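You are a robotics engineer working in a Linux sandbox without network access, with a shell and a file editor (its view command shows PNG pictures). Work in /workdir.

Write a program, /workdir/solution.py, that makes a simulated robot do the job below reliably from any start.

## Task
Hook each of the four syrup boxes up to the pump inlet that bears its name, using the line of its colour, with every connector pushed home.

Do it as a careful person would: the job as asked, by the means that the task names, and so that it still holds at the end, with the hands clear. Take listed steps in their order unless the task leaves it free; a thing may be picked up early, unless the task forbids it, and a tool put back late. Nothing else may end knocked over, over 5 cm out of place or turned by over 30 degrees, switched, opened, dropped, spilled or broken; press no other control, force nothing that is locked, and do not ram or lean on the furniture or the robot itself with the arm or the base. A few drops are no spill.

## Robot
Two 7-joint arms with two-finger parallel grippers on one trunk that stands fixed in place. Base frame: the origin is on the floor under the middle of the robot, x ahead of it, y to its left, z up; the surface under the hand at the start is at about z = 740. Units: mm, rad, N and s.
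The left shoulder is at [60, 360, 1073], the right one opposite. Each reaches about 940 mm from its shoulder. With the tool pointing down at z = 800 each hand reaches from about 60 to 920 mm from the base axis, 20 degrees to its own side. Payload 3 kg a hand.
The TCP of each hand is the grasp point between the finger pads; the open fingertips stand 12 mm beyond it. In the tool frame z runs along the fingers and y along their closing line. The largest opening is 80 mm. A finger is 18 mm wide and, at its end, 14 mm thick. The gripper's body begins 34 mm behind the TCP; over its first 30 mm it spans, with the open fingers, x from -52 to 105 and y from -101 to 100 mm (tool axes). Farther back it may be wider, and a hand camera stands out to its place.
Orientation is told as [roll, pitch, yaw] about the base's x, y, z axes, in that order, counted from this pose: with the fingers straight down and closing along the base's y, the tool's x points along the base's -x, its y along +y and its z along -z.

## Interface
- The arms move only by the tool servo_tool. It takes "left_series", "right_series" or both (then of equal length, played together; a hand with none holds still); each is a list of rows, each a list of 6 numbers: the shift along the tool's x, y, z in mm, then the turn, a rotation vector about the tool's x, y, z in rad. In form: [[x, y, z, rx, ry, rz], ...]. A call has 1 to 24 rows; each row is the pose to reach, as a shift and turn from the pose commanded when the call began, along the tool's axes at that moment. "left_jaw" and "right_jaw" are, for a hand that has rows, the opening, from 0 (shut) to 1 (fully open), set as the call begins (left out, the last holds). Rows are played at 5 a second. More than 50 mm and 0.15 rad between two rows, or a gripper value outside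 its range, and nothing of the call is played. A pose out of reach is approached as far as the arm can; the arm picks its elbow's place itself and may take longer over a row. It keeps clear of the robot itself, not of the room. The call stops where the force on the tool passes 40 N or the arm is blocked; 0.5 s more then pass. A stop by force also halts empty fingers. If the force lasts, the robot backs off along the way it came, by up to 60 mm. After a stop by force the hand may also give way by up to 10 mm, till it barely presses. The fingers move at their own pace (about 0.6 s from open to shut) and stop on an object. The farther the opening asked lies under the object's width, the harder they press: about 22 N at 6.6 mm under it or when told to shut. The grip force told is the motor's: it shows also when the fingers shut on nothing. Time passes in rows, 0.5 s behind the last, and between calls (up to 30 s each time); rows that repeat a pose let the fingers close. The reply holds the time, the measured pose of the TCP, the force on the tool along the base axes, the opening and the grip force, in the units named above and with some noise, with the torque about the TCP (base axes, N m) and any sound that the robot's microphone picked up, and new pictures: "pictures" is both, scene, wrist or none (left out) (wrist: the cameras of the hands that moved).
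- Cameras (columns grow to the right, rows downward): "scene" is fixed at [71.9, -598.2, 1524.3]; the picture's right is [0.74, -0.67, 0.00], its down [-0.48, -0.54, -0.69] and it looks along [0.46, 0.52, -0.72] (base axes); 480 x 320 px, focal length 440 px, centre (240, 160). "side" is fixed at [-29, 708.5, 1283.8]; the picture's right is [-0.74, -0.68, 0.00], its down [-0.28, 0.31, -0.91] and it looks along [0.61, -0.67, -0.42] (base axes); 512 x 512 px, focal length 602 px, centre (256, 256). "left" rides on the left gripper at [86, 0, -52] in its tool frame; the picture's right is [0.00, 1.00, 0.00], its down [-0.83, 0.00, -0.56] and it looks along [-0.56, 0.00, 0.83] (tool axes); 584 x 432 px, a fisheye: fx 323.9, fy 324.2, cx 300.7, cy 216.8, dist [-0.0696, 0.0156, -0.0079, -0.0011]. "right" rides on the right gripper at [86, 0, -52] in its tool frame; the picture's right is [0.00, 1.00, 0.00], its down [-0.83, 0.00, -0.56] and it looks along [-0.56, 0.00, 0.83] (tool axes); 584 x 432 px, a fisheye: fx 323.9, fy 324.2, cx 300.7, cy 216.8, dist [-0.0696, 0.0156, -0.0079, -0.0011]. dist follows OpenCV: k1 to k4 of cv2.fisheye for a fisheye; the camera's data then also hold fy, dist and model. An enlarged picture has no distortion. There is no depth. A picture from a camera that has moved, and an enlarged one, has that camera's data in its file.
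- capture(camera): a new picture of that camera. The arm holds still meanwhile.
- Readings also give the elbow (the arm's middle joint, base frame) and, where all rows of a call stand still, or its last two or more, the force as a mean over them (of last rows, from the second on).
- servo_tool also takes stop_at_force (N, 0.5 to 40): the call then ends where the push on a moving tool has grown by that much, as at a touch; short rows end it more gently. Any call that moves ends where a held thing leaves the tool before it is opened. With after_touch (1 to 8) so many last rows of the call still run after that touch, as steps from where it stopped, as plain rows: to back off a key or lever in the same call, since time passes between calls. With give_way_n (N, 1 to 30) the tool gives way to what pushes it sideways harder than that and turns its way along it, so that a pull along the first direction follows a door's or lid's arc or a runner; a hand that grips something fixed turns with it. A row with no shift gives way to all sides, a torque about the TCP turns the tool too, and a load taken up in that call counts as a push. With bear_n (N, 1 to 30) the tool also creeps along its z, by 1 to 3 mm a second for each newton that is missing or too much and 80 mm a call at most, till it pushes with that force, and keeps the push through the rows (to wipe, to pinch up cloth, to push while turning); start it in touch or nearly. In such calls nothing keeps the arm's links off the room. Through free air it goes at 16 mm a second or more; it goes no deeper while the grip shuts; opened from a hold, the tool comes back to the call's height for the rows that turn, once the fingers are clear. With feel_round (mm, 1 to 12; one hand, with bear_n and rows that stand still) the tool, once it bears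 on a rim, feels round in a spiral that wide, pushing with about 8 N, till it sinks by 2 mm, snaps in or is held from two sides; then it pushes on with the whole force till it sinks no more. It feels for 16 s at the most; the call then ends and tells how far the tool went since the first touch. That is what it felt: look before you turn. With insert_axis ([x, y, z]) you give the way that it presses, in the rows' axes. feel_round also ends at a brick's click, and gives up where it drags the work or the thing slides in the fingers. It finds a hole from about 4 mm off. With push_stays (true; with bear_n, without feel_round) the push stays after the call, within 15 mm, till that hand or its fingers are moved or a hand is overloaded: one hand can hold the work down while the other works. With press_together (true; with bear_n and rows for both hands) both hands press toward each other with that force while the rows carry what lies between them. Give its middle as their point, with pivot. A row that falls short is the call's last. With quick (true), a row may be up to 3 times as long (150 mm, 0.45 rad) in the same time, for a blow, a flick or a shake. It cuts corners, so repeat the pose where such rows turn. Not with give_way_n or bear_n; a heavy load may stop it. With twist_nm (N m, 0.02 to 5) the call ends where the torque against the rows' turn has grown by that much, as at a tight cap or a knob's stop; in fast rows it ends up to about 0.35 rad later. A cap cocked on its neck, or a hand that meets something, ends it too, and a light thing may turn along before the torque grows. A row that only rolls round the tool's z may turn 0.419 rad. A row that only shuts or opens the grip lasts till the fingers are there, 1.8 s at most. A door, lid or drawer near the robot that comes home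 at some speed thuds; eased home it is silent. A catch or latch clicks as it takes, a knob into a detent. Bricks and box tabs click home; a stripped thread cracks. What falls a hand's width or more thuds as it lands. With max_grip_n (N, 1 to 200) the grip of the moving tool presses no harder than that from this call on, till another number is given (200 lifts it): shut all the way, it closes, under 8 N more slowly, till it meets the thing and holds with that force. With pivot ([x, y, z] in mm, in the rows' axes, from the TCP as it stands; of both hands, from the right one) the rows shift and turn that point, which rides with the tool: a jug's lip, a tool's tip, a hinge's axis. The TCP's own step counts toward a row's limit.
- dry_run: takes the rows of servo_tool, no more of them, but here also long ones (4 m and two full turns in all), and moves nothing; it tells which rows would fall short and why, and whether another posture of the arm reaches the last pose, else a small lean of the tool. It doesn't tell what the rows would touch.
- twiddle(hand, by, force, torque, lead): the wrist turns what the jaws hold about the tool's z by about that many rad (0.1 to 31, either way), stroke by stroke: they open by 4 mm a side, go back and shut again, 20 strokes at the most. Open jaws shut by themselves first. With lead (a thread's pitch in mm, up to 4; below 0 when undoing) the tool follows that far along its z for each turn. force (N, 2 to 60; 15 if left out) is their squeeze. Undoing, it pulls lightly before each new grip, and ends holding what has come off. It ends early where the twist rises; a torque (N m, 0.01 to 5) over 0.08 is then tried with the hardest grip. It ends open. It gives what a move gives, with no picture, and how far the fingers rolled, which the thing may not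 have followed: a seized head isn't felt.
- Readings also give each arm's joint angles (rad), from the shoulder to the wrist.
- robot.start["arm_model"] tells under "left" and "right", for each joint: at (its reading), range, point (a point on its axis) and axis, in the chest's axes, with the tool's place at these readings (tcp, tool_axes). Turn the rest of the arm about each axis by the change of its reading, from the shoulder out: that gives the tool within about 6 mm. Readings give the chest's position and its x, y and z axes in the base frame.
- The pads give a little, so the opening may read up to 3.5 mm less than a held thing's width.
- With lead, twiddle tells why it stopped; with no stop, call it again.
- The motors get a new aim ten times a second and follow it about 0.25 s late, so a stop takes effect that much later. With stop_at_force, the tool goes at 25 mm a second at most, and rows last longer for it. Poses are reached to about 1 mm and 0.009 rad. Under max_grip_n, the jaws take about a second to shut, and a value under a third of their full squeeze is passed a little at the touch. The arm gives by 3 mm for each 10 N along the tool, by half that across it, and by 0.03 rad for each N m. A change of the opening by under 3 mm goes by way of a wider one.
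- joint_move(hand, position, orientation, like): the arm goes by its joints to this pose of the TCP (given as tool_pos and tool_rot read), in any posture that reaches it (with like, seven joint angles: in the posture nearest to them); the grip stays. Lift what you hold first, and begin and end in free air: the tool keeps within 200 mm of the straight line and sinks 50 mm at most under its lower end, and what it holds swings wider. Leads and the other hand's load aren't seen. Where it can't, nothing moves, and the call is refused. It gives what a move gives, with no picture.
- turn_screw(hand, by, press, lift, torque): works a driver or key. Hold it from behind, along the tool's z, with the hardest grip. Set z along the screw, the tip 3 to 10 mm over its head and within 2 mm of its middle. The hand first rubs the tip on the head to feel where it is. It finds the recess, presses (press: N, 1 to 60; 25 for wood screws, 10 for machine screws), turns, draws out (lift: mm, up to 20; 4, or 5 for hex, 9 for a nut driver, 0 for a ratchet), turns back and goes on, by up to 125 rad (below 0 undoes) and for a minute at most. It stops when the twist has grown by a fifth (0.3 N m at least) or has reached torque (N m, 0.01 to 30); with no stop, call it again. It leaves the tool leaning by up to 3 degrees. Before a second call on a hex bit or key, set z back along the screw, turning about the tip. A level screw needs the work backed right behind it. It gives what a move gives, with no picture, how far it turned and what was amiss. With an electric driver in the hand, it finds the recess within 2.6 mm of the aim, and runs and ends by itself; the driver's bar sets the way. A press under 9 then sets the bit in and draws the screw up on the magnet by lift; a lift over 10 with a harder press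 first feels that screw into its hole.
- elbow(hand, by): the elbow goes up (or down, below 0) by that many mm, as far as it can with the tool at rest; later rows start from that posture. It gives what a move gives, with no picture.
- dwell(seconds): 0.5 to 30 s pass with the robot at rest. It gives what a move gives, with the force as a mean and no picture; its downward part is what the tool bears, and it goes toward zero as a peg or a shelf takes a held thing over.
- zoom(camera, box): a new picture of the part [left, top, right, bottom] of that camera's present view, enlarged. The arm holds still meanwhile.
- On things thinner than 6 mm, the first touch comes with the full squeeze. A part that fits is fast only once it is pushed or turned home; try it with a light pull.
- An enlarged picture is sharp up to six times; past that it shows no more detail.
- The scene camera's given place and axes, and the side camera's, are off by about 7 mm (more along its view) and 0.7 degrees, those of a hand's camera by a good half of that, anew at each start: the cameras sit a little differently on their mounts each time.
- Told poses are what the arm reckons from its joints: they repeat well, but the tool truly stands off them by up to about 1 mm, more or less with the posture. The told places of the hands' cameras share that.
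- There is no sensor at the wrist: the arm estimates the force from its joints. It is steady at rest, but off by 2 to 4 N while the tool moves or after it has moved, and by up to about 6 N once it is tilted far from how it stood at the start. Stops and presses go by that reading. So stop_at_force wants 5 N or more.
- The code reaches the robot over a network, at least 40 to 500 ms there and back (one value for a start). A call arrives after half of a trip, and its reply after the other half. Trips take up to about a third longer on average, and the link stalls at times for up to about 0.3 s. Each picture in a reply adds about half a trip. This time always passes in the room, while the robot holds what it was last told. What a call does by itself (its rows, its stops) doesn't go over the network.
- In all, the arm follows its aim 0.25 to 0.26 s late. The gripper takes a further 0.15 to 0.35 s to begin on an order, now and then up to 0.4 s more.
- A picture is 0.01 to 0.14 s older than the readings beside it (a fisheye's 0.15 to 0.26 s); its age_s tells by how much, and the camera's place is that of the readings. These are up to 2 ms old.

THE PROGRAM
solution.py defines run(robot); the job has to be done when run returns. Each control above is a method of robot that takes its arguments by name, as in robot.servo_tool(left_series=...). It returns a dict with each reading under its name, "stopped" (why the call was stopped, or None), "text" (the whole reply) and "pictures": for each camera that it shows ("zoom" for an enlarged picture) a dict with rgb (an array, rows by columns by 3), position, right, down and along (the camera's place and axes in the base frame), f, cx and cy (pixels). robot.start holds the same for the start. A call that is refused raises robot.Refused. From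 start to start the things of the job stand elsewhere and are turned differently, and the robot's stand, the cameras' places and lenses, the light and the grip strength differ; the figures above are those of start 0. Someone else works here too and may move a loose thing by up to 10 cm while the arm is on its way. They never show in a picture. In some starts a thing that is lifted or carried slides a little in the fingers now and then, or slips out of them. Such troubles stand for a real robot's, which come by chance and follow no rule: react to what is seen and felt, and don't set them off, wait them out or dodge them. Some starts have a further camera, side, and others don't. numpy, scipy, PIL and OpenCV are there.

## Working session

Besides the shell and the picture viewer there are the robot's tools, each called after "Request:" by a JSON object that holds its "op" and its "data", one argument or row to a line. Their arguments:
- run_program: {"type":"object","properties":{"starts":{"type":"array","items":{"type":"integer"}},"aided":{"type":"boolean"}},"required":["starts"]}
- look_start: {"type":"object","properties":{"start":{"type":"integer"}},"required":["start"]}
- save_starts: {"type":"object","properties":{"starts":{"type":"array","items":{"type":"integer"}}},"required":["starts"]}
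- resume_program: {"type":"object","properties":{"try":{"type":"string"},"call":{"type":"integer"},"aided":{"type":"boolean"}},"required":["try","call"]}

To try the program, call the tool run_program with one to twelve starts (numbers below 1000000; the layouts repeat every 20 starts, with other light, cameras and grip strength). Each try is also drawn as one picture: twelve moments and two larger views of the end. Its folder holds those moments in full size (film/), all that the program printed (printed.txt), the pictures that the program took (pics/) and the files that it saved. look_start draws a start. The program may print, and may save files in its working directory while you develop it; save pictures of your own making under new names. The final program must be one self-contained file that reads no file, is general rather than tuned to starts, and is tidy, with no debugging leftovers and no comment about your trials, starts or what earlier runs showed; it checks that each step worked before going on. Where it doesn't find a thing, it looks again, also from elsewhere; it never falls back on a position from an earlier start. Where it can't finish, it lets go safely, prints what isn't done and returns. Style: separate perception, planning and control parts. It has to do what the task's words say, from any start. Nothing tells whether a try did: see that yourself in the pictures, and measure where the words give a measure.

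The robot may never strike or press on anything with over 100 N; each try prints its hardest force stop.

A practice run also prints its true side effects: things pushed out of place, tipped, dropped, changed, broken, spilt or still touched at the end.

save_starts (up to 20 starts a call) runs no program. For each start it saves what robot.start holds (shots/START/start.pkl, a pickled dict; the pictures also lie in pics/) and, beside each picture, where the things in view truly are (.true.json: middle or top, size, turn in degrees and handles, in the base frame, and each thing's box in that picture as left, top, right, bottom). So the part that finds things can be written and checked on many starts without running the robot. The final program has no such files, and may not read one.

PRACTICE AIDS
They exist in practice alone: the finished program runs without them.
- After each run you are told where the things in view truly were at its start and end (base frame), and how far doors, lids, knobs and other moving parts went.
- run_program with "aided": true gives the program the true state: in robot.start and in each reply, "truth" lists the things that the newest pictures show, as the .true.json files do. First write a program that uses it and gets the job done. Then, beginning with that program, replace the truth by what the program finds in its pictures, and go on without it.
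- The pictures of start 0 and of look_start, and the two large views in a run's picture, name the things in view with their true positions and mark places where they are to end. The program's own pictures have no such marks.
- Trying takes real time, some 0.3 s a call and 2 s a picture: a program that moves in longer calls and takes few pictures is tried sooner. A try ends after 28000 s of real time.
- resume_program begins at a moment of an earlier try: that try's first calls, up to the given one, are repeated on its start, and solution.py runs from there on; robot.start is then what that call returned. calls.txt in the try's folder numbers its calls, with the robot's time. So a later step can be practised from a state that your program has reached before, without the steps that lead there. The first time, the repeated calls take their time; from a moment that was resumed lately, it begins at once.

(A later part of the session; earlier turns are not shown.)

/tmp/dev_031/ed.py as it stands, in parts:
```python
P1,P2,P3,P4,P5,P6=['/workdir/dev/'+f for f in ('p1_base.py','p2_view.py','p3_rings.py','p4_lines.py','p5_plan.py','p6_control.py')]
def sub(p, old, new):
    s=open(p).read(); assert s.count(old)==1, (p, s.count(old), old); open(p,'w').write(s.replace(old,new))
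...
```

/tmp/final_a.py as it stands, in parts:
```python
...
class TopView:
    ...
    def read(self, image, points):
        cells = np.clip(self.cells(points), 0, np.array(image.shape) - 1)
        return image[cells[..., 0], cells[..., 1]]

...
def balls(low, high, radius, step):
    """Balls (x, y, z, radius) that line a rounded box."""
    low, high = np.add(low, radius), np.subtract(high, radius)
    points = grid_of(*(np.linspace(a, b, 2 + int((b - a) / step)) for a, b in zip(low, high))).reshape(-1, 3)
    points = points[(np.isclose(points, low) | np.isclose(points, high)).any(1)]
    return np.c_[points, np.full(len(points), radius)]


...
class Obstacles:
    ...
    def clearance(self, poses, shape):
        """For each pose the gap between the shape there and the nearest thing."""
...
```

```bash
cd /workdir; cat dev/p5_plan.py
```

```text
# ======================================================================================
# Planning
# ======================================================================================

CLEAR_Z = TABLE_Z + BOX_HEIGHT + 55.0
LEANS = np.radians([23.0, 19.0, 27.0, 15.0, 31.0])
ROLLS = np.radians(np.arange(-40.0, 41.0, 5.0))
PINCH_LEANS = np.radians([10.0, 20.0, 28.0, 33.0, 0.0, -10.0, -20.0, -30.0])
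PINCHES = list(product((-np.pi / 2, np.pi / 2), np.radians([0.0, -10.0, 10.0, -20.0, 20.0]), PINCH_LEANS))
COLLAR_OPENING, PINCH_OPENING, TUBE_OPENING = 22.0, 45.0, 34.0
BACK = np.array([-1.0, 0.0, 0.0])
EASY_STRAIN, MOST_STRAIN = 25.0, 110.0
MOST_MOVES, MOST_TUGS = 10, 3


def balls(low, high, radius, step):
    """Balls (x, y, z, radius) that line a rounded box."""
    low, high = np.add(low, radius), np.subtract(high, radius)
    points = grid_of(*(np.linspace(a, b, 2 + int((b - a) / step)) for a, b in zip(low, high))).reshape(-1, 3)
    points = points[(np.isclose(points, low) | np.isclose(points, high)).any(1)]
    return np.c_[points, np.full(len(points), radius)]


HAND_SHAPE = np.vstack([
    balls((-19, -101, -100), (19, 101, -34), 10, 12),
    balls((-52, -17, -80), (-15, 17, -44), 4, 10),
    balls((70, -14, -80), (92, 14, -49), 3, 8),
    balls((19, -14, -95), (108, 14, -67), 4, 15),
    balls((-52, -52, -290), (52, 52, -100), 40, 30)])
FINGER_SHAPE = np.vstack([balls((-9, 0, -12), (9, 14, 12), 1.5, 6), balls((-10, 4, -34), (10, 30, -12), 4, 10)])
CONNECTOR_BODY, CONNECTOR_STEM = (-BODY_HALF, BODY_HALF), ((COLLAR_END, -6, -6), (SPIGOT_END, 6, 6))
CONNECTOR_SHAPE = np.vstack([balls(*CONNECTOR_BODY, 4, 8), balls(*CONNECTOR_STEM, 5.5, 6)])


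def hand_shape(opening, grasp=None):
    """The hand as balls in the tool's frame; with a grasp, also the connector that it holds."""
    finger = FINGER_SHAPE + [0.0, opening / 2, 0.0, 0.0]
    held = [np.c_[grasp.to_local(CONNECTOR_SHAPE[:, :3]), CONNECTOR_SHAPE[:, 3]]] if grasp else []
    return np.vstack([HAND_SHAPE, finger, finger * [1, -1, 1, 1]] + held)


def fingertip_reach(lean):
    return 9.0 * np.cos(lean) + 12.0 * np.sin(lean)


def lean_of(tool):
    return float(np.arccos(np.clip(-tool.R[2, 2], -1.0, 1.0)))


def facing(tool):
    """The heading in which a hand's camera looks."""
    return wrap(tool.yaw - np.pi)


def camera_at(place, yaw, lean):
    """The pose of the tool that puts its camera at a place."""
    axes = tool_axes(yaw, lean)
    return Pose(np.asarray(place, float) - axes @ CAMERA_IN_TOOL, axes)


def strain(hand, tools):
    """For each pose of a tool, by how much the arm is more folded, stretched or cocked at the wrist than it likes."""
    pointing = np.array([tool.R[:, 2] for tool in tools])
    wrists = np.array([tool.p for tool in tools]) - WRIST_LENGTH * pointing
    outward = wrists - SHOULDERS[hand]
    along, across = np.sum(outward * pointing, 1), np.linalg.norm(np.cross(outward, pointing), axis=1) - WRIST_OFFSET
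    span = np.hypot(along, across)
    spread = np.arccos(np.clip((span ** 2 + FOREARM ** 2 - UPPER_ARM ** 2) / (2 * span * FOREARM), -1.0, 1.0))
    wrist_bend = np.arctan2(across, along) - spread - FOREARM_KINK
    to_other_arm = np.linalg.norm((wrists - SHOULDERS[hand] * [1, -1, 1])[:, :2], axis=1)
    excess = [235.0 - span, -100.0 * wrist_bend, 0.1 * (span - 520.0), 2.0 * (span - 680.0), 270.0 - to_other_arm]
    return np.maximum(excess, 0).sum(0)


def strain_from_above(hand, tools):
    """For each pose of a tool, the worst strain on the way straight down to it."""
    lifted = [[at_height(tool, z) for tool in tools] for z in (CLEAR_Z - 110.0, CLEAR_Z)]
    return np.max([strain(hand, poses) for poses in [tools] + lifted], 0)


def collar_grasp(lean):
    """The tool in the connector's frame with the fingers on the collar, right behind the body."""
    height = 12.0 * np.cos(lean) + 9.0 * np.sin(lean) + 2.0 - BODY_HALF[2]
    return Pose(np.array([-BODY_HALF[0] - fingertip_reach(lean), 0.0, height]), tool_axes(0.0, lean))


def pinch_grasp(yaw, lean):
    """The tool in the connector's frame with the fingertips on the body's two ends."""
    axes = tool_axes(yaw, lean)
    return Pose(-17.5 * axes[:, 2], axes)


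def above_table(tool, shape, gap=1.5):
    """The pose, raised if need be so that the shape keeps off the table."""
    lowest = np.min(tool.to_world(shape[:, :3])[:, 2] - shape[:, 3])
    return tool.shifted(max(TABLE_Z + gap - lowest, 0.0) * UP)


def as_taken(pose, lean):
    """The frame in which to take a connector by its collar: unrolled, and pitched as far as the hand can follow."""
    pitch = np.clip(pose.pitch, LEANS.min() - lean - 0.15, LEANS.max() - lean + 0.02)
    return tilted_pose(pose.along(-BODY_HALF[0]).p, pose.yaw, pitch).along(BODY_HALF[0])


def steps_along(start, path, step, turn_step):
    poses = []
    for a, b in zip([start] + path, path):
        count = np.ceil(max(np.linalg.norm(b.p - a.p) / step, np.linalg.norm(turn_of(a.R.T @ b.R)) / turn_step, 1e-3))
        poses += [a.towards(b, (k + 1) / count) for k in range(int(count))]
    return poses


class Obstacles:
    """Things on the table as maps of the distance to them, one map for each height."""

    ORIGIN, SIZE, CELL = np.array([50.0, -800.0]), (600, 1067), 1.5

    def __init__(self, outlines=(), points=np.zeros((0, 3))):
        masks = {}
        for outline in outlines:
            mask = masks.setdefault(4 * np.ceil(outline[:, 2].max() / 4), np.ones(self.SIZE, np.uint8))
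            cv2.fillConvexPoly(mask, cv2.convexHull(np.stack(self.cells(outline)[::-1], -1).astype(np.int32)), 0)
        tops = TABLE_Z + 8 * np.ceil((points[:, 2] + TUBE_RADIUS - TABLE_Z) / 8)
        for top in np.unique(tops):
            masks.setdefault(top, np.ones(self.SIZE, np.uint8))[self.cells(points[tops == top])] = 0
        self.layers = [(top, self.CELL * cv2.distanceTransform(mask, cv2.DIST_L2, 5)) for top, mask in masks.items()]

    def cells(self, points):
        cells = np.clip(np.rint((points[..., :2] - self.ORIGIN) / self.CELL).astype(int), 0, np.array(self.SIZE) - 1)
        return cells[..., 0], cells[..., 1]

    def clearance(self, poses, shape):
        """For each pose the gap between the shape there and the nearest thing."""
        points = np.array([pose.to_world(shape[:, :3]) for pose in poses], np.float32).reshape(-1, len(shape), 3)
        cells = self.cells(points)
        gaps = np.full(points.shape[:2], 500.0, np.float32)
        for top, distance in self.layers:
            gaps = np.minimum(gaps, np.hypot(distance[cells], np.maximum(points[..., 2] - top, 0)))
        return (gaps - shape[:, 3]).min(1)


def connector_outlines(pose):
    return [pose.to_world(list(product(*zip(low, high)))) for low, high in (CONNECTOR_BODY, CONNECTOR_STEM)]


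def solids(scene, without=None):
    """Boxes, pump and connectors."""
    poses = [c.pose for c in scene.loose if c is not without] + [seat(scene.ports[port]) for port in scene.plugged]
    return Obstacles([corners_of(block) for block in blocks_of(scene.ports)] + sum(map(connector_outlines, poses), []))


def other_tubes(scene, connector):
    return Obstacles(points=np.vstack([points for colour, points in scene.tubes.items() if colour != connector.colour]))


def carry_routes(hand, obstacles, start, goal, shape, heights):
    """Free ways by which to carry something up, round the boxes' near side and down; the easiest first."""
    routes = []
    for z in list(heights) + [CLEAR_Z - 70.0, CLEAR_Z - 35.0, CLEAR_Z]:
        first, last = at_height(start, z), at_height(goal, z)
        middle = first.towards(last, 0.5)
        detours = [[], [Pose(middle.p, first.R)], [Pose(middle.p, last.R)], [middle.shifted(-40.0 * BACK)]]
        detours += [[pose.shifted(back * BACK) for pose in poses] for back in (30.0, 60.0, 100.0, 150.0)
                    for poses in ([middle], [first, last])]
        for detour in detours:
            poses = [first] + steps_along(first, detour + [last], 10.0, 0.08)
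            gaps = obstacles.clearance(poses, shape)
            if gaps.min() >= min(14.0, gaps[0] - 1.0, gaps[-1] - 1.0):
                cost = strain(hand, poses).max() + 0.3 * (z - min(heights)) + 0.5 * len(poses) + 3.0 * len(detour)
                routes.append((cost, [first] + detour + [last, goal]))
    return [route for _, route in sorted(routes, key=lambda entry: entry[0])[:20]]


def ways_up(tool, z, shoulder):
    """Ways up for an empty hand: straight, or for a cramped arm with the tool tipped or away from the shoulder."""
    outward = unit((tool.p - shoulder) * [1, 1, 0])
    for away, tip in product((0.0, 60.0), (0.0, 0.3, 0.55, -0.35, 0.8)):
        yield [Pose(at_height(tool, z).p + away * outward, turn(tip * np.cross(outward, UP)) @ tool.R)]


def overhead_pose(hand, pose, grasp):
    """From where a hand looks down on a connector: right above it and facing as it will take it, if the arm allows."""
    place = at_height(pose, CLEAR_Z + 75.0).p
    inward = unit((SHOULDERS[hand] - place) * [1, 1, 0])
    options = np.array(list(product((1.0, 0.7, 0.4, 0.0), (0.0, 45.0, 90.0))))
    tools = [camera_at(place + nearer * inward, share * facing(pose @ grasp), np.radians(-15.0))
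             for share, nearer in options]
    return tools[int(np.argmin(strain(hand, tools) + options @ [-30.0, 0.5]))]


def viewing_pose(home, grasp):
    """Where the hand stops on its way in, to look at the port."""
    return home.along(-36.0).shifted(68.0 * home.R[:, 2]) @ grasp


@dataclass
class Action:
    """Something that a hand does so that a connector gets into a port; `grasp` is the tool in the connector's frame."""
    hand: str
    port: Port
    connector: Connector
    grasp: Pose
    cost: float

    def way_down(self):
        pick = self.connector.pose @ self.grasp
        return [overhead_pose(self.hand, self.connector.pose, self.grasp), at_height(pick, CLEAR_Z), pick]


@dataclass
class Plug(Action):
    """Take a connector by its collar and push it into its port."""
    roll: float
    route: list
    easy: bool
    tube_gap: float

    def way(self, scene):
        home = seat(scene.ports[self.port], self.roll)
        return self.way_down() + self.route + [home.along(-28.0) @ self.grasp, home @ self.grasp]


@dataclass
class Shift(Action):
    """Pinch a connector by its ends and lay it where a hand can get at its collar; the tool goes to `goal`."""
    goal: Pose

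    def way(self, _scene):
        way = self.way_down()
        return way + [way[-1].shifted(35.0 * UP), self.goal.shifted(35.0 * UP), self.goal]


@dataclass
class Tug(Shift):
    """Jerk a tube out from under a box, too fast for the heavy box to follow, and lay its connector down."""
    stroke: list

    def way(self, scene):
        way = super().way(scene)
        return way[:-2] + self.stroke + way[-2:]


@dataclass
class Drag(Shift):
    """Draw a connector out of a corner by its tube."""


def ends_and_ports(scene):
    """Each loose connector with the port that it goes to; of two, the left one goes to the left port."""
    pairs = []
    for colour in COLOURS:
        ends = sorted((c for c in scene.loose if c.colour == colour), key=lambda c: c.pose.p[1])
        ports = [port for port in PORTS if port.colour == colour and port not in scene.plugged]
        ports.sort(key=lambda port: scene.ports[port].p[1])
        if len(ends) == 1 and len(ports) == 2:
            ports = [ports[int(ends[0].pose.yaw > 0)]]
        pairs += zip(ends, ports)
    return pairs


Entry = namedtuple("Entry", "cost hand lean roll strain poses")


def entries(obstacles, port_pose, margin=4.0):
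    """For each hand and lean that allow it, the best roll with which to push a connector home; the best first.

    Where none keeps the margin to the things around, it makes do with less.
    """
    found = []
    for lean in LEANS:
        grasp, homes = collar_grasp(lean), [seat(port_pose, roll) for roll in ROLLS]
        ways = [[home.along(depth) @ grasp for depth in (1.5, -20.0)] for home in homes]
        room = obstacles.clearance(sum(ways, []), HAND_SHAPE).reshape(-1, 2).min(1)
        views_from = [viewing_pose(home, grasp) for home in homes]
        for hand in HANDS:
            strains = np.maximum(strain(hand, views_from), strain(hand, [way[0] for way in ways]))
            costs = np.degrees(np.abs(ROLLS) + 0.8 * abs(lean - LEANS[0])) + 2.5 * np.maximum(11.0 - room, 0) + strains
            costs[(room < margin) | (strains > MOST_STRAIN)] = np.inf
            best = int(np.argmin(costs))
            if np.isfinite(costs[best]):
                found.append(Entry(costs[best], hand, lean, ROLLS[best], strains[best], ways[best]))
    if not found and margin > 0.0:
        return entries(obstacles, port_pose, margin - 3.0)
    return sorted(found, key=lambda entry: entry.cost)


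def future_tube(scene, port):
    """Where a tube may hang once it is in a port: it curves down to the table and toward the pump's middle."""
    face = scene.ports[port]
    side = np.sign(face.to_local(blocks_of(scene.ports)[-1].face.p)[1])
    radius, run = grid_of([110.0, 170.0, 400.0], np.arange(0.0, 170.0, 4.0)).reshape(-1, 2).T
    back, aside = radius * np.sin(run / radius), side * radius * (1.0 - np.cos(run / radius))
    return seat(face).to_world(np.c_[COLLAR_END - back, aside, hanging_height(run) - PORT_Z])


def in_the_way(scene, port, entry, poses):
    """Whether connectors that lie so are under the hand at a port, or would be hard to get at once that is plugged."""
    places = np.array([pose.along(-12.0).p[:2] for pose in poses])
    hand = np.vstack([np.c_[pose.to_world(HAND_SHAPE[:, :3]), HAND_SHAPE[:, 3]] for pose in entry.poses])
    low = hand[hand[:, 2] - hand[:, 3] < LYING_Z + BODY_HALF[2] + 6.0]
    under_hand = (cdist(places, low[:, :2]) < low[:, 3] + 42.0).any(1)
    under_tube = cdist(places, future_tube(scene, port)[:, :2]).min(1) < 42.0
    return under_hand | under_tube | (np.linalg.norm(places - scene.ports[port].p[:2], axis=1) < 135.0)


def spoils(scene, port, entries_elsewhere):
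    """Whether a connector in this port, or its tube, would be in the hand's way at other ports."""
    later = Obstacles(connector_outlines(seat(scene.ports[port])), future_tube(scene, port))
    return any(later.clearance(entry.poses, HAND_SHAPE).min() < 7.0 for entry in entries_elsewhere)


def plugs_for(scene, connector, port):
    hard, soft = solids(scene, connector), other_tubes(scene, connector)
    shape, options = hand_shape(COLLAR_OPENING), entries(hard, scene.ports[port])
    for entry in options:
        grasp = collar_grasp(entry.lean)
        poses = [connector.pose.along(back) @ grasp for back in (0.0, -5.0)]
        view_from = viewing_pose(seat(scene.ports[port], entry.roll), grasp)
        route = [at_height(poses[0], view_from.p[2]), view_from]
        worst = max(strain_from_above(entry.hand, poses).max(),
                    strain(entry.hand, steps_along(route[0], route, 40.0, 0.3)).max())
        if hard.clearance(poses, shape).min() >= 4.0 and worst < MOST_STRAIN:
            cost = entry.cost + max(worst - entry.strain, 0.0)
            easy = worst < entry.strain + EASY_STRAIN and cost < options[0].cost + 2 * EASY_STRAIN
            tube_gap = soft.clearance(poses, shape).min()
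            yield Plug(entry.hand, port, connector, grasp, cost, entry.roll, route, easy, tube_gap)


def cornered(obstacles, connector):
    """Whether the hand has hardly room to pinch a connector."""
    picks = [connector.pose @ pinch_grasp(side + skew, tilt) for side, skew, tilt in PINCHES]
    return obstacles.clearance(picks, hand_shape(PINCH_OPENING)).max() < 8.0


def shifts_for(scene, connector, port, lanes, least=15.0):
    """Ways to lay the connector where it can be taken by its collar, out of the way of the given entries."""
    hard, soft = solids(scene, connector), other_tubes(scene, connector)
    here, shape = connector.pose, hand_shape(PINCH_OPENING)
    grasps = [pinch_grasp(side + skew, tilt) for side, skew, tilt in PINCHES]
    picks = [here @ grasp for grasp in grasps]
    room = hard.clearance(picks, shape)
    costs = (np.degrees([abs(skew) + 0.2 * abs(tilt - PINCH_LEANS[0]) + 0.3 * abs(wrap(here.yaw + side))
                         for side, skew, tilt in PINCHES])
             + 3.0 * np.maximum(12.0 - room, 0) + 3.0 * np.maximum(2.0 - soft.clearance(picks, shape), 0))
    goals, goal_costs = resting_places(scene, connector, port, lanes, least) if room.max() >= 3.0 else ([], [])
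    for hand in HANDS if goals else ():
        strains = strain_from_above(hand, picks)
        for k in [k for k in np.argsort(costs + strains) if room[k] >= 3.0 and strains[k] < MOST_STRAIN][:3]:
            side, _, tilt = PINCHES[k]
            tilts = np.array([tilt, max(tilt, 0.0)])
            tools = [goal @ pinch_grasp(side, then) for goal in goals for then in tilts]
            totals = 0.3 * np.add.outer(goal_costs, 100.0 * (tilts - tilt)).ravel() + strain_from_above(hand, tools)
            totals[hard.clearance(tools, shape) < 5.0] = np.inf
            if np.isfinite(totals.min()):
                cost = costs[k] + strains[k] + totals.min()
                yield Shift(hand, port, connector, grasps[k], cost, tools[np.argmin(totals)])


def tugs_for(scene, box):
    """Ways to free the tube that is nearest to a corner of a box. A tug along the box's face would drag the box."""
    corners = scene.ports[box].to_world([[0.0, side * BOX_WIDTH / 2, 0.0] for side in (-1, 1)])[:, :2]
    gaps = {colour: cdist(corners, tube[:, :2]).min(1, initial=np.inf) for colour, tube in scene.tubes.items()}
    colour = min(gaps, key=lambda colour: gaps[colour].min())
    pin = np.r_[corners[np.argmin(gaps[colour])], LYING_Z + 32.0]
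    for connector, port in ends_and_ports(scene):
        if port.colour == colour and gaps[colour].min() < 20.0:
            away, hard = (connector.pose.p - pin)[:2], solids(scene, connector)
            for shift, slant in product(shifts_for(scene, connector, port, {}), np.radians([45.0, 55.0])):
                yaw = np.sign(away[1]) * (np.pi / 2 + slant)
                stroke = [level_pose(pin + (np.linalg.norm(away) + extra) * heading(yaw), yaw) @ shift.grasp
                          for extra in (-35.0, 55.0)]
                if hard.clearance(stroke, hand_shape(32.0, shift.grasp)).min() > 5.0:
                    cost = shift.cost + strain(shift.hand, stroke).max() - 60.0 * slant
                    yield Tug(**vars(replace(shift, cost=cost)), stroke=stroke)


def free_stretches(tube, start):
    """Where a tube lies straight on the table: the place, its heading and how far along the tube from `start`."""
    points = np.vstack([start, tube[::16]])
    steps = cdist(points[:, :2], points[:, :2])
    for point, distance in zip(points, dijkstra(np.where(steps < 45.0, steps, 0.0), indices=0)):
        near = tube[np.linalg.norm(tube - point, axis=1) < 16.0, :2]
        if len(near) > 100 and 15.0 < distance < 380.0 and point[2] < LYING_Z:
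            spread, ways = np.linalg.eigh(np.cov(near.T))
            if spread[1] > 6.0 * spread[0]:
                yield np.r_[near.mean(0), TABLE_Z], np.arctan2(ways[1, 1], ways[0, 1]), distance


def drags_for(scene, connector, port):
    """Places at which to take the connector's tube, each with a pull away from the connector and from the boxes."""
    hard, soft = solids(scene), other_tubes(scene, connector)
    shape = np.vstack([hand_shape(opening) for opening in (TUBE_OPENING, TUBE_OPENING / 3)])
    seats = [seat(scene.ports[other]) for other in scene.plugged if other.colour == connector.colour]
    drags = []
    for place, yaw, distance in free_stretches(scene.tubes[connector.colour], connector.pose.along(COLLAR_END - 8.0).p):
        for skew, lean, back in product((0.0, 0.4, -0.4, 0.7, -0.7), (0.0, 0.2, 0.4), (0.9, 0.5, 0.1)):
            pick = above_table(Pose(place, tool_axes(np.arctan(np.tan(yaw + skew)), lean)), shape)
            pull = (80.0 + 0.2 * distance) * unit(unit((place - connector.pose.p) * [1, 1, 0]) + back * BACK)
            goal = Pose(np.r_[np.clip((place + pull)[:2], *scene.area), pick.p[2] + 3.0], pick.R)
            taut = any(apart(goal, end) > max(apart(pick, end), LINE_LENGTH - distance - 120.0) for end in seats)
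            room = hard.clearance([pick, goal], shape).min() if apart(pick, goal) > 30.0 and not taut else 0.0
            if room >= 6.0:
                cost = 0.3 * distance + 30.0 * (1.0 + abs(skew) + 2.0 * lean - back) + max(20.0 - room, 0)
                cost += 12.0 * max(4.0 - soft.clearance([pick], shape)[0], 0)
                drags += [Drag(hand, port, connector, connector.pose.inverse() @ pick,
                               cost + strain_from_above(hand, [pick, goal]).max(), goal) for hand in HANDS]
    return sorted(drags, key=lambda drag: drag.cost)[:60:10]


def resting_places(scene, connector, port, lanes, least):
    """Poses on the table, at least so far from a connector, at which a hand can take it for its port; and their costs.

    A connector trails its stiff tube: wherever it is laid, it turns toward where that comes from.
    """
    hard, soft = solids(scene, connector), other_tubes(scene, connector)
    here, shape = connector.pose, hand_shape(COLLAR_OPENING)
    offsets = np.arange(-224.0, 225.0, 16.0)
    places = grid_of(here.p[0] + offsets, here.p[1] + offsets, LYING_Z).reshape(-1, 3)
    places = places[((places[:, :2] > scene.area[0]) & (places[:, :2] < scene.area[1])).all(1)]
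    ends = [(seat(scene.ports[p]).p, 0.8 * LINE_LENGTH) for p in scene.plugged if p.colour == connector.colour]
    ends += [(c.pose.p, LINE_LENGTH + 20.0) for c in scene.loose if c.colour == connector.colour and c is not connector]
    for end, length in ends:
        places = places[np.linalg.norm(places - end, axis=1) < max(length, np.linalg.norm(here.p - end))]
    options = entries(solids(replace(scene, loose=[])), scene.ports[port])
    if not options or not len(places):
        return [], []
    local = here.to_local(places)
    distances = np.linalg.norm(local, axis=1)
    trailing = wrap(here.yaw + 0.6 * np.arctan2(local[:, 1], np.maximum(local[:, 0] + 170.0, 100.0)))
    goals = [level_pose(place, yaw) for place, yaw in zip(places, trailing)]
    costs = distances + 0.7 * np.maximum(-local[:, 0], 0) + 2.0 * np.degrees(np.maximum(np.abs(trailing) - 1.75, 0))
    costs += 8.0 * np.maximum(6.0 - soft.clearance(goals, CONNECTOR_SHAPE), 0)
    for other, entry in lanes.items():
        costs += 250.0 * in_the_way(scene, other, entry, goals)
    room = hard.clearance(goals, CONNECTOR_SHAPE)
    for twist in (-0.25, 0.25):
        tools = [goal @ level_pose(np.zeros(3), twist) @ collar_grasp(options[0].lean) for goal in goals]
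        room = np.minimum(room, hard.clearance(tools, shape))
        strains = {hand: strain_from_above(hand, tools) for hand in HANDS}
        costs += 4.0 * np.maximum(14.0 - soft.clearance(tools, shape), 0)
        costs += 1.5 * np.min([entry.cost - options[0].cost + strains[entry.hand] for entry in options], 0)
    costs += 5.0 * np.maximum(25.0 - room, 0)
    best = [k for k in np.argsort(costs) if room[k] >= 5.0 and distances[k] >= least][:60]
    return [goals[k] for k in best], costs[best]


class Planner:
    """Proposes what to do next, and remembers what has failed.

    A cornered connector is fetched out first, before other tubes hang over its own. The pump's ends
    go before the boxes' ends, as hardly a connector lies where their tubes come down. A port waits
    while the hand needs the room before it at another port. A connector is shifted only where it can't
    well be taken as it lies, or where it is in the way; the more often it has been shifted, the less the
    planner asks of its place.
    """

    def __init__(self):
        self.failed, self.moves, self.tugs = [], Counter(), 0

    def note(self, action, worked):
        if isinstance(action, Tug):
            self.tugs += 1
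        elif not isinstance(action, Plug):
            self.moves[action.port] += 1
        if not worked:
            self.failed.append(action)

    def failures(self, kind, connector):
        """How often an action of this kind has failed on the connector as it lies now."""
        return sum(type(action) is kind and action.connector.colour == connector.colour
                   and apart(action.connector.pose, connector.pose) < 12.0 for action in self.failed)

    def ranked(self, actions):
        """The actions by their cost, to which each failure of their like adds."""
        def cost(action):
            alike = [old for old in self.failed
                     if (type(old), old.port, old.hand) == (type(action), action.port, action.hand)]
            return action.cost + sum(25.0 if np.allclose(old.grasp.R, action.grasp.R) else 12.0 for old in alike)

        return sorted(actions, key=cost)

    def actions(self, scene):
        for box in scene.propped if self.tugs < MOST_TUGS else ():
            yield from self.ranked(tugs_for(scene, box))
        fixed = solids(replace(scene, loose=[]))
        ends, best = {}, {}
        for connector, port in ends_and_ports(scene):
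            options = entries(fixed, scene.ports[port])
            if options:
                ends[port], best[port] = connector, options[0]
        rivals = {port: [best[other] for other in ends if other != port and other.kind == port.kind] for port in ends}
        rank = {port: (port.kind == "box", spoils(scene, port, rivals[port])) for port in ends}
        for port, connector in ends.items():
            if self.moves[port] < 3 and cornered(fixed, connector) and not any(plugs_for(scene, connector, port)):
                lanes = {other: best[other] for other in ends if rank[other] < rank[port]}
                if not self.failures(Shift, connector):
                    yield from self.ranked(shifts_for(scene, connector, port, lanes))
                if not self.failures(Drag, connector):
                    yield from self.ranked(drags_for(scene, connector, port))
        for counts, level in product(((0, 1), (2, 3)), sorted(set(rank.values()))):
            for actions in self.remedies(scene, ends, best, rank, level, counts):
                yield from self.ranked(actions)

    def remedies(self, scene, ends, best, rank, level, counts):
        """Groups of actions for the ports of one rank, the most direct first, of kinds that have failed so often."""
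        def due(kind, port):
            return self.failures(kind, ends[port]) == count and (kind is Plug or self.moves[port] < MOST_MOVES)

        def good_enough(plug):
            moves = self.moves[plug.port]
            return (plug.easy or moves >= 3) and (plug.tube_gap > 1.0 or moves >= 2 and not count)

        @cache
        def plugs(port):
            return list(plugs_for(scene, ends[port], port))

        hindering = {port: [other for other in ends if other != port and self.moves[other] < 3
                            and in_the_way(scene, port, best[port], [ends[other].pose])[0]]
                     for port in ends if rank[port] == level}
        stage = sorted(hindering, key=lambda port: (len(hindering[port]), -ends[port].pose.p[0]))
        to_move = [(port, moved) for port in stage for moved in hindering[port] or [port]]
        for count in counts:
            free = [port for port in stage if due(Plug, port) and not hindering[port]]
            yield from (filter(good_enough, plugs(port)) for port in free)
            for port, moved in (pair for pair in to_move if due(Shift, pair[1])):
                lanes = {other: best[other] for other in ends
                         if other != moved and (other == port or rank[other] < rank[moved])}
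                yield shifts_for(scene, ends[moved], moved, lanes, 15.0 + 20.0 * min(self.moves[moved], 3))
            yield from map(plugs, free)
            yield from (drags_for(scene, ends[moved], moved) for _, moved in to_move if due(Drag, moved))
        for count, port in product(counts, stage):
            if hindering[port] and due(Plug, port):
                yield plugs(port)
```

```bash
cd /workdir/dev; cat t76.py; echo ------; cat t47.py; echo ------; cat scenes.py; cat ed.py
```

```text
exec(open('/workdir/dev/t_common.py').read())
tool=Pose(np.array([405.4,-285.7,792.7]),Rotation.from_euler('xyz',[-0.002,0.344,0.717]).as_matrix()@TOOL_DOWN)
extra=balls((-20,-100,-162),(20,-40,-120),12,14)
def face(x,y,a): a=np.radians(a+90); return level_pose(np.array([x,y,790.])-85*heading(a),a)
box=Block('o',face(603,-281,-98),BOX_WIDTH,BOX_DEPTH,BOX_HEIGHT)
print('gap of the added part to the box',Obstacles([corners_of(box)]).clearance([tool],extra))
ims=[]
for f,k,half in (('394_side',5,70),('393_scene',7,50)):
    v=View(util.load(f'/workdir/runs/035_start172/pics/{f}.png'),tool); c=v.project(tool.to_world([0,-20,-100])).astype(int)
    im=cv2.resize(np.pad(v.rgb.astype(np.uint8),((100,100),(100,100),(0,0)))[c[1]+100-half:c[1]+100+half,c[0]+100-half:c[0]+100+half],None,fx=k,fy=k,interpolation=cv2.INTER_CUBIC)
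    px=lambda P:((v.project(P)-c+half+0.5)*k).astype(int)
    for sh,col in ((HAND_SHAPE[:],(0,120,255)),(extra,(255,0,0))):
        m=np.zeros(im.shape[:2],np.uint8)
        for p,b in zip(px(tool.to_world(sh[:,:3])),sh): cv2.circle(m,tuple(map(int,p)),int(k*b[3]/v.mm_per_pixel(tool.p)),1,-1)
        cv2.drawContours(im,cv2.findContours(m,cv2.RETR_EXTERNAL,cv2.CHAIN_APPROX_NONE)[0],-1,col,1)
    for p in px(corners_of(box)): cv2.circle(im,tuple(map(int,p)),4,(0,255,0),-1)
    ims.append(im)
sheet(ims,2)
------
exec(open('/workdir/dev/t_common.py').read())
from itertools import islice
x=open('/workdir/dev/x_dev.py').read(); exec(x[x.index('def _fmt'):x.index('def _note')])
S=pickle.load(open('/workdir/dev/scenes.pkl','rb'))
def mk(e):
    f,c,ports,pl,loose,tubes,area=e
    return Scene({Port(*k):level_pose(*v) for k,v in ports.items()},{Port(*p) for p in pl},[],[Connector(k,level_pose([x,y,LYING_Z],a)) for k,x,y,a in loose],{k:v.astype(float) for k,v in tubes.items()},area)
if __name__=='__main__':
  for a in sys.argv[2:]:
    s,c=a.split(':')
    for e in ([e for e in S if e[0].endswith(s)] if c=='all' else [min((e for e in S if e[0].endswith(s)),key=lambda e:abs(e[1]-int(c)))]):
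        t=time.time(); acts=list(islice(Planner().actions(mk(e)),int(sys.argv[1])))
        print(e[0][-2:],e[1],'%.1fs'%(time.time()-t),*['\n    '*(len(acts)>1)+_fmt(a) for a in acts])
------
# builds scenes.pkl: (folder, call, ports, plugged, loose, tubes, area) from runs' traces and pictures
exec(open('/workdir/dev/t_common.py').read())
class H:
    def __init__(s,n): s.name=n
out=[]
for f in sys.argv[1:]:
    V=run_views(f); hands=[H('left'),H('right')]; ob=Observer(hands); last=None
    for l in open(f'/workdir/runs/{f}/trace.txt'):
        w=l.split()
        if len(w)<2: continue
        if w[1]=='ports': ob.ports={Port(k,c): level_pose([float(x),float(y),790],np.radians(float(a))) for k,c,x,y,a in re.findall(r'(\w+):(\w+) P\((\S+) (\S+) \S+ y(\S+) ',l)}
        if w[1]=='choose':
            m=re.search(r'(pump|box):(\w+) ',l); last=Port(*m.groups()) if m else None
        if w[1]=='plug' and w[2]=='->': ob.plugged[last]=None
        if w[1]=='scene':
            c=int(w[0]); ks=[k for k in V if k<=c and V[k][1].dist is not None]
            views={h:V[max(k for k in ks if V[k][0]==h.name and V[k][1].camera.p[2]>1150)][1] for h in hands}
            xs, outward = ob.pump[0] + np.arange(-TABLE_BEFORE_PUMP, 100.0), np.arange(-70.0, TABLE_BESIDE_PUMP)
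            tops={h:TopView(v,xs,np.sort(ob.pump[1]+SIDE[h.name]*outward),blocks_of(ob.ports)) for h,v in views.items()}
            loose=[(k,float(x),float(y),np.radians(float(a))) for k,x,y,a in re.findall(r'(\w+) (-?\d+) (-?\d+) y(-?\d+)',l)]
            if ob.area is None:
                pl=np.array([e[1:3] for e in loose]+[p.p[:2] for p in ob.ports.values()]); ob.area=np.array([pl.min(0)-[0,60],pl.max(0)+[0,60]])
            out.append((f,c,{tuple(k):(v.p,v.yaw) for k,v in ob.ports.items()},[tuple(p) for p in ob.plugged],loose,{k:ob.tube(k,tops).astype(np.float32) for k in COLOURS},ob.area))
    print(f,len(out))
pickle.dump(out,open('/workdir/dev/scenes.pkl','wb'))
P1,P2,P3,P4,P5,P6=['/workdir/dev/'+f for f in ('p1_base.py','p2_view.py','p3_rings.py','p4_lines.py','p5_plan.py','p6_control.py')]
def sub(p, old, new):
    s=open(p).read(); assert s.count(old)==1, (p, s.count(old), old); open(p,'w').write(s.replace(old,new))
def between(p, a, b, new):
    s=open(p).read(); i=s.index(a); j=s.index(b,i+1) if b else len(s); open(p,'w').write(s[:i]+new+s[j:])
```

```bash
cd /workdir/dev; cp p5_plan.py /tmp/p5_a.py
(timeout 500 python3 t47.py 1 137:all 129:all > /tmp/plan_before1.txt 2>&1 &
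timeout 500 python3 t47.py 1 117:all 141:all 125:all > /tmp/plan_before2.txt 2>&1; wait)
wc -l /tmp/plan_before*.txt; head -5 /tmp/plan_before1.txt
sed -i 's/extra=balls((-20,-100,-162),(20,-40,-120),12,14)/extra=balls((-20,-98,-150),(20,-40,-103),12,14)/' t76.py; python3 t76.py
```

```text
  33 /tmp/plan_before1.txt
  50 /tmp/plan_before2.txt
  83 total
37 34 1.2s Plug left pump:brown at 367 356 y90 grasp y0 l23 cost 5 roll 5 easy 1 tube 25
37 94 1.2s Shift left box:green at 508 436 y63 grasp y-70 l28 cost 282 goal 404 453 f-7 l28
37 121 1.3s Shift left pump:green at 317 -86 y-123 grasp y90 l10 cost 65 goal 314 -100 f-31 l10
37 149 1.4s Shift left box:green at 506 438 y60 grasp y-70 l28 cost 282 goal 419 283 f-34 l28
37 185 2.4s Shift left pump:orange at 253 402 y93 grasp y-90 l-30 cost 81 goal 278 354 f-1 l-30
gap of the added part to the box [-3.31]
```

View /workdir/view/a.png

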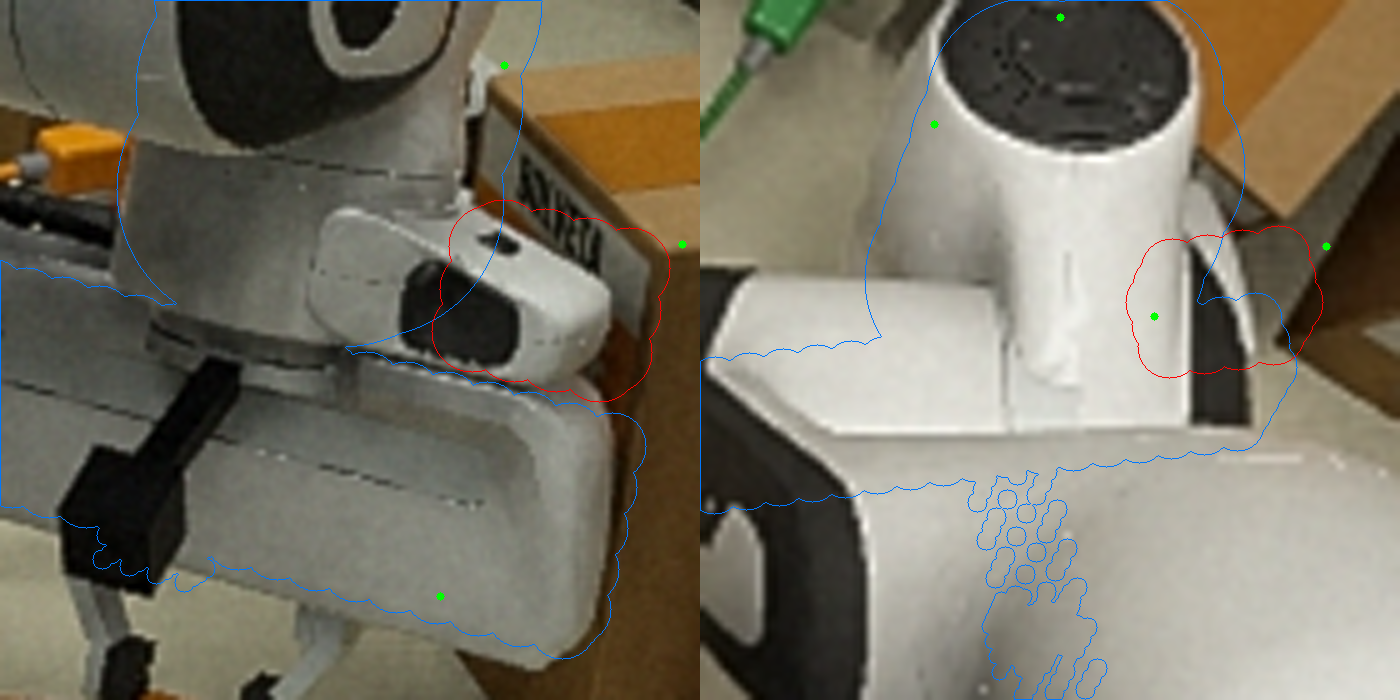

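```bash
cd /workdir/dev; python3 - <<'E'
exec(open('ed.py').read())
sub(P5,"""    balls((19, -14, -95), (108, 14, -67), 4, 15),
""","""    balls((19, -14, -95), (108, 14, -67), 4, 15),
    balls((-20, -95, -150), (20, -40, -103), 12, 14),
""")
sub(P5,"""            totals[hard.clearance(tools, shape) < 5.0] = np.inf
""","""            gaps = hard.clearance(tools, shape)
            totals = np.where(gaps < 5.0, np.inf, totals + 3.0 * np.maximum(20.0 - gaps, 0))
""")
E
(timeout 500 python3 t47.py 1 137:all 129:all > /tmp/plan_after1.txt 2>&1 &
timeout 500 python3 t47.py 1 117:all 141:all 125:all > /tmp/plan_after2.txt 2>&1; wait)
for i in 1 2; do diff <(sed -E 's/ [0-9.]+s / /; s/cost [0-9]+//' /tmp/plan_before$i.txt) <(sed -E 's/ [0-9.]+s / /; s/cost [0-9]+//' /tmp/plan_after$i.txt); done
```

```text
2c2
< 37 94 Shift left box:green at 508 436 y63 grasp y-70 l28  goal 404 453 f-7 l28
---
> 37 94 Shift left box:green at 508 436 y63 grasp y-70 l28  goal 388 453 f-4 l28
4c4
< 37 149 Shift left box:green at 506 438 y60 grasp y-70 l28  goal 419 283 f-34 l28
---
> 37 149 Shift left box:green at 506 438 y60 grasp y-70 l28  goal 386 455 f-6 l28
12c12
< 37 418 Shift left box:red at 332 312 y63 grasp y-90 l-20  goal 385 389 f-28 l-20
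---
> 37 418 Shift left box:red at 332 312 y63 grasp y-90 l-10  goal 383 391 f-28 l-10
14c14
< 37 465 Shift left box:red at 335 330 y48 grasp y-90 l-20  goal 385 212 f-68 l-20
---
> 37 465 Shift left box:red at 335 330 y48 grasp y-90 l-20  goal 399 426 f-40 l-0
16,17c16,17
< 37 525 Shift left box:red at 421 252 y18 grasp y-110 l-30  goal 389 163 f-90 l-30
< 37 539 Shift left box:red at 419 254 y21 grasp y-110 l-30  goal 387 165 f-87 l-30
---
> 37 525 Shift left box:red at 421 252 y18 grasp y-110 l-30  goal 373 163 f-91 l-30
> 37 539 Shift left box:red at 419 254 y21 grasp y-110 l-30  goal 371 165 f-87 l-30
2c2
< 17 94 Shift left pump:green at 333 -140 y-108 grasp y90 l10  goal 314 -123 f-22 l10
---
> 17 94 Shift left pump:green at 333 -140 y-108 grasp y90 l10  goal 330 -123 f-19 l10
5,11c5,11
< 17 190 Shift left box:green at 510 429 y57 grasp y-70 l33  goal 405 447 f-12 l33
< 17 213 Shift left box:green at 509 429 y60 grasp y-70 l28  goal 405 446 f-10 l28
< 17 251 Shift left box:green at 510 428 y60 grasp y-70 l28  goal 406 445 f-10 l28
< 17 291 Shift left box:green at 510 429 y57 grasp y-70 l33  goal 405 447 f-12 l33
< 17 330 Shift left box:green at 509 429 y57 grasp y-70 l33  goal 404 447 f-12 l33
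< 17 363 Shift left box:green at 509 429 y57 grasp y-70 l33  goal 404 447 f-12 l33
< 17 404 Shift left box:green at 509 429 y57 grasp y-70 l33  goal 404 447 f-12 l33
---
> 17 190 Shift left box:green at 510 429 y57 grasp y-70 l33  goal 389 446 f-9 l33
> 17 213 Shift left box:green at 509 429 y60 grasp y-70 l28  goal 389 446 f-6 l28
> 17 251 Shift left box:green at 510 428 y60 grasp y-70 l28  goal 390 445 f-6 l28
> 17 291 Shift left box:green at 510 429 y57 grasp y-70 l33  goal 389 446 f-9 l33
> 17 330 Shift left box:green at 509 429 y57 grasp y-70 l33  goal 388 446 f-9 l33
> 17 363 Shift left box:green at 509 429 y57 grasp y-70 l33  goal 388 446 f-9 l33
> 17 404 Shift left box:green at 509 429 y57 grasp y-70 l33  goal 388 446 f-9 l33
18c18
< 17 585 0.1s
---
> 17 585 0.0s
24c24
< 41 199 Shift left pump:orange at 241 384 y96 grasp y-90 l-30  goal 266 320 f3 l-30
---
> 41 199 Shift left pump:orange at 241 384 y96 grasp y-90 l-30  goal 282 320 f-2 l-30
29c29
< 41 366 Shift left box:red at 337 325 y66 grasp y-90 l-20  goal 406 370 f-30 l-20
---
> 41 366 Shift left box:red at 337 325 y66 grasp y-90 l-10  goal 404 372 f-30 l-10
31,33c31,33
< 41 414 Shift left box:green at 438 335 y24 grasp y-70 l20  goal 406 213 f-94 l20
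< 41 437 Shift left box:red at 365 336 y39 grasp y-90 l-10  goal 415 317 f-58 l-10
< 41 460 Shift left box:red at 416 319 y30 grasp y-90 l-0  goal 416 399 f-49 l-0
---
> 41 414 Shift left box:green at 438 335 y24 grasp y-70 l20  goal 405 261 f-83 l20
> 41 437 Shift left box:red at 365 336 y39 grasp y-90 l-10  goal 399 301 f-60 l-10
> 41 460 Shift left box:red at 416 319 y30 grasp y-90 l-0  goal 400 383 f-49 l-0
46c46
< 25 279 Shift left box:green at 565 349 y87 grasp y-100 l20  goal 415 347 f22 l20
---
> 25 279 Shift left box:green at 565 349 y87 grasp y-100 l20  goal 415 363 f20 l20
50c50
< 25 400 0.1s
---
> 25 400 0.0s
```

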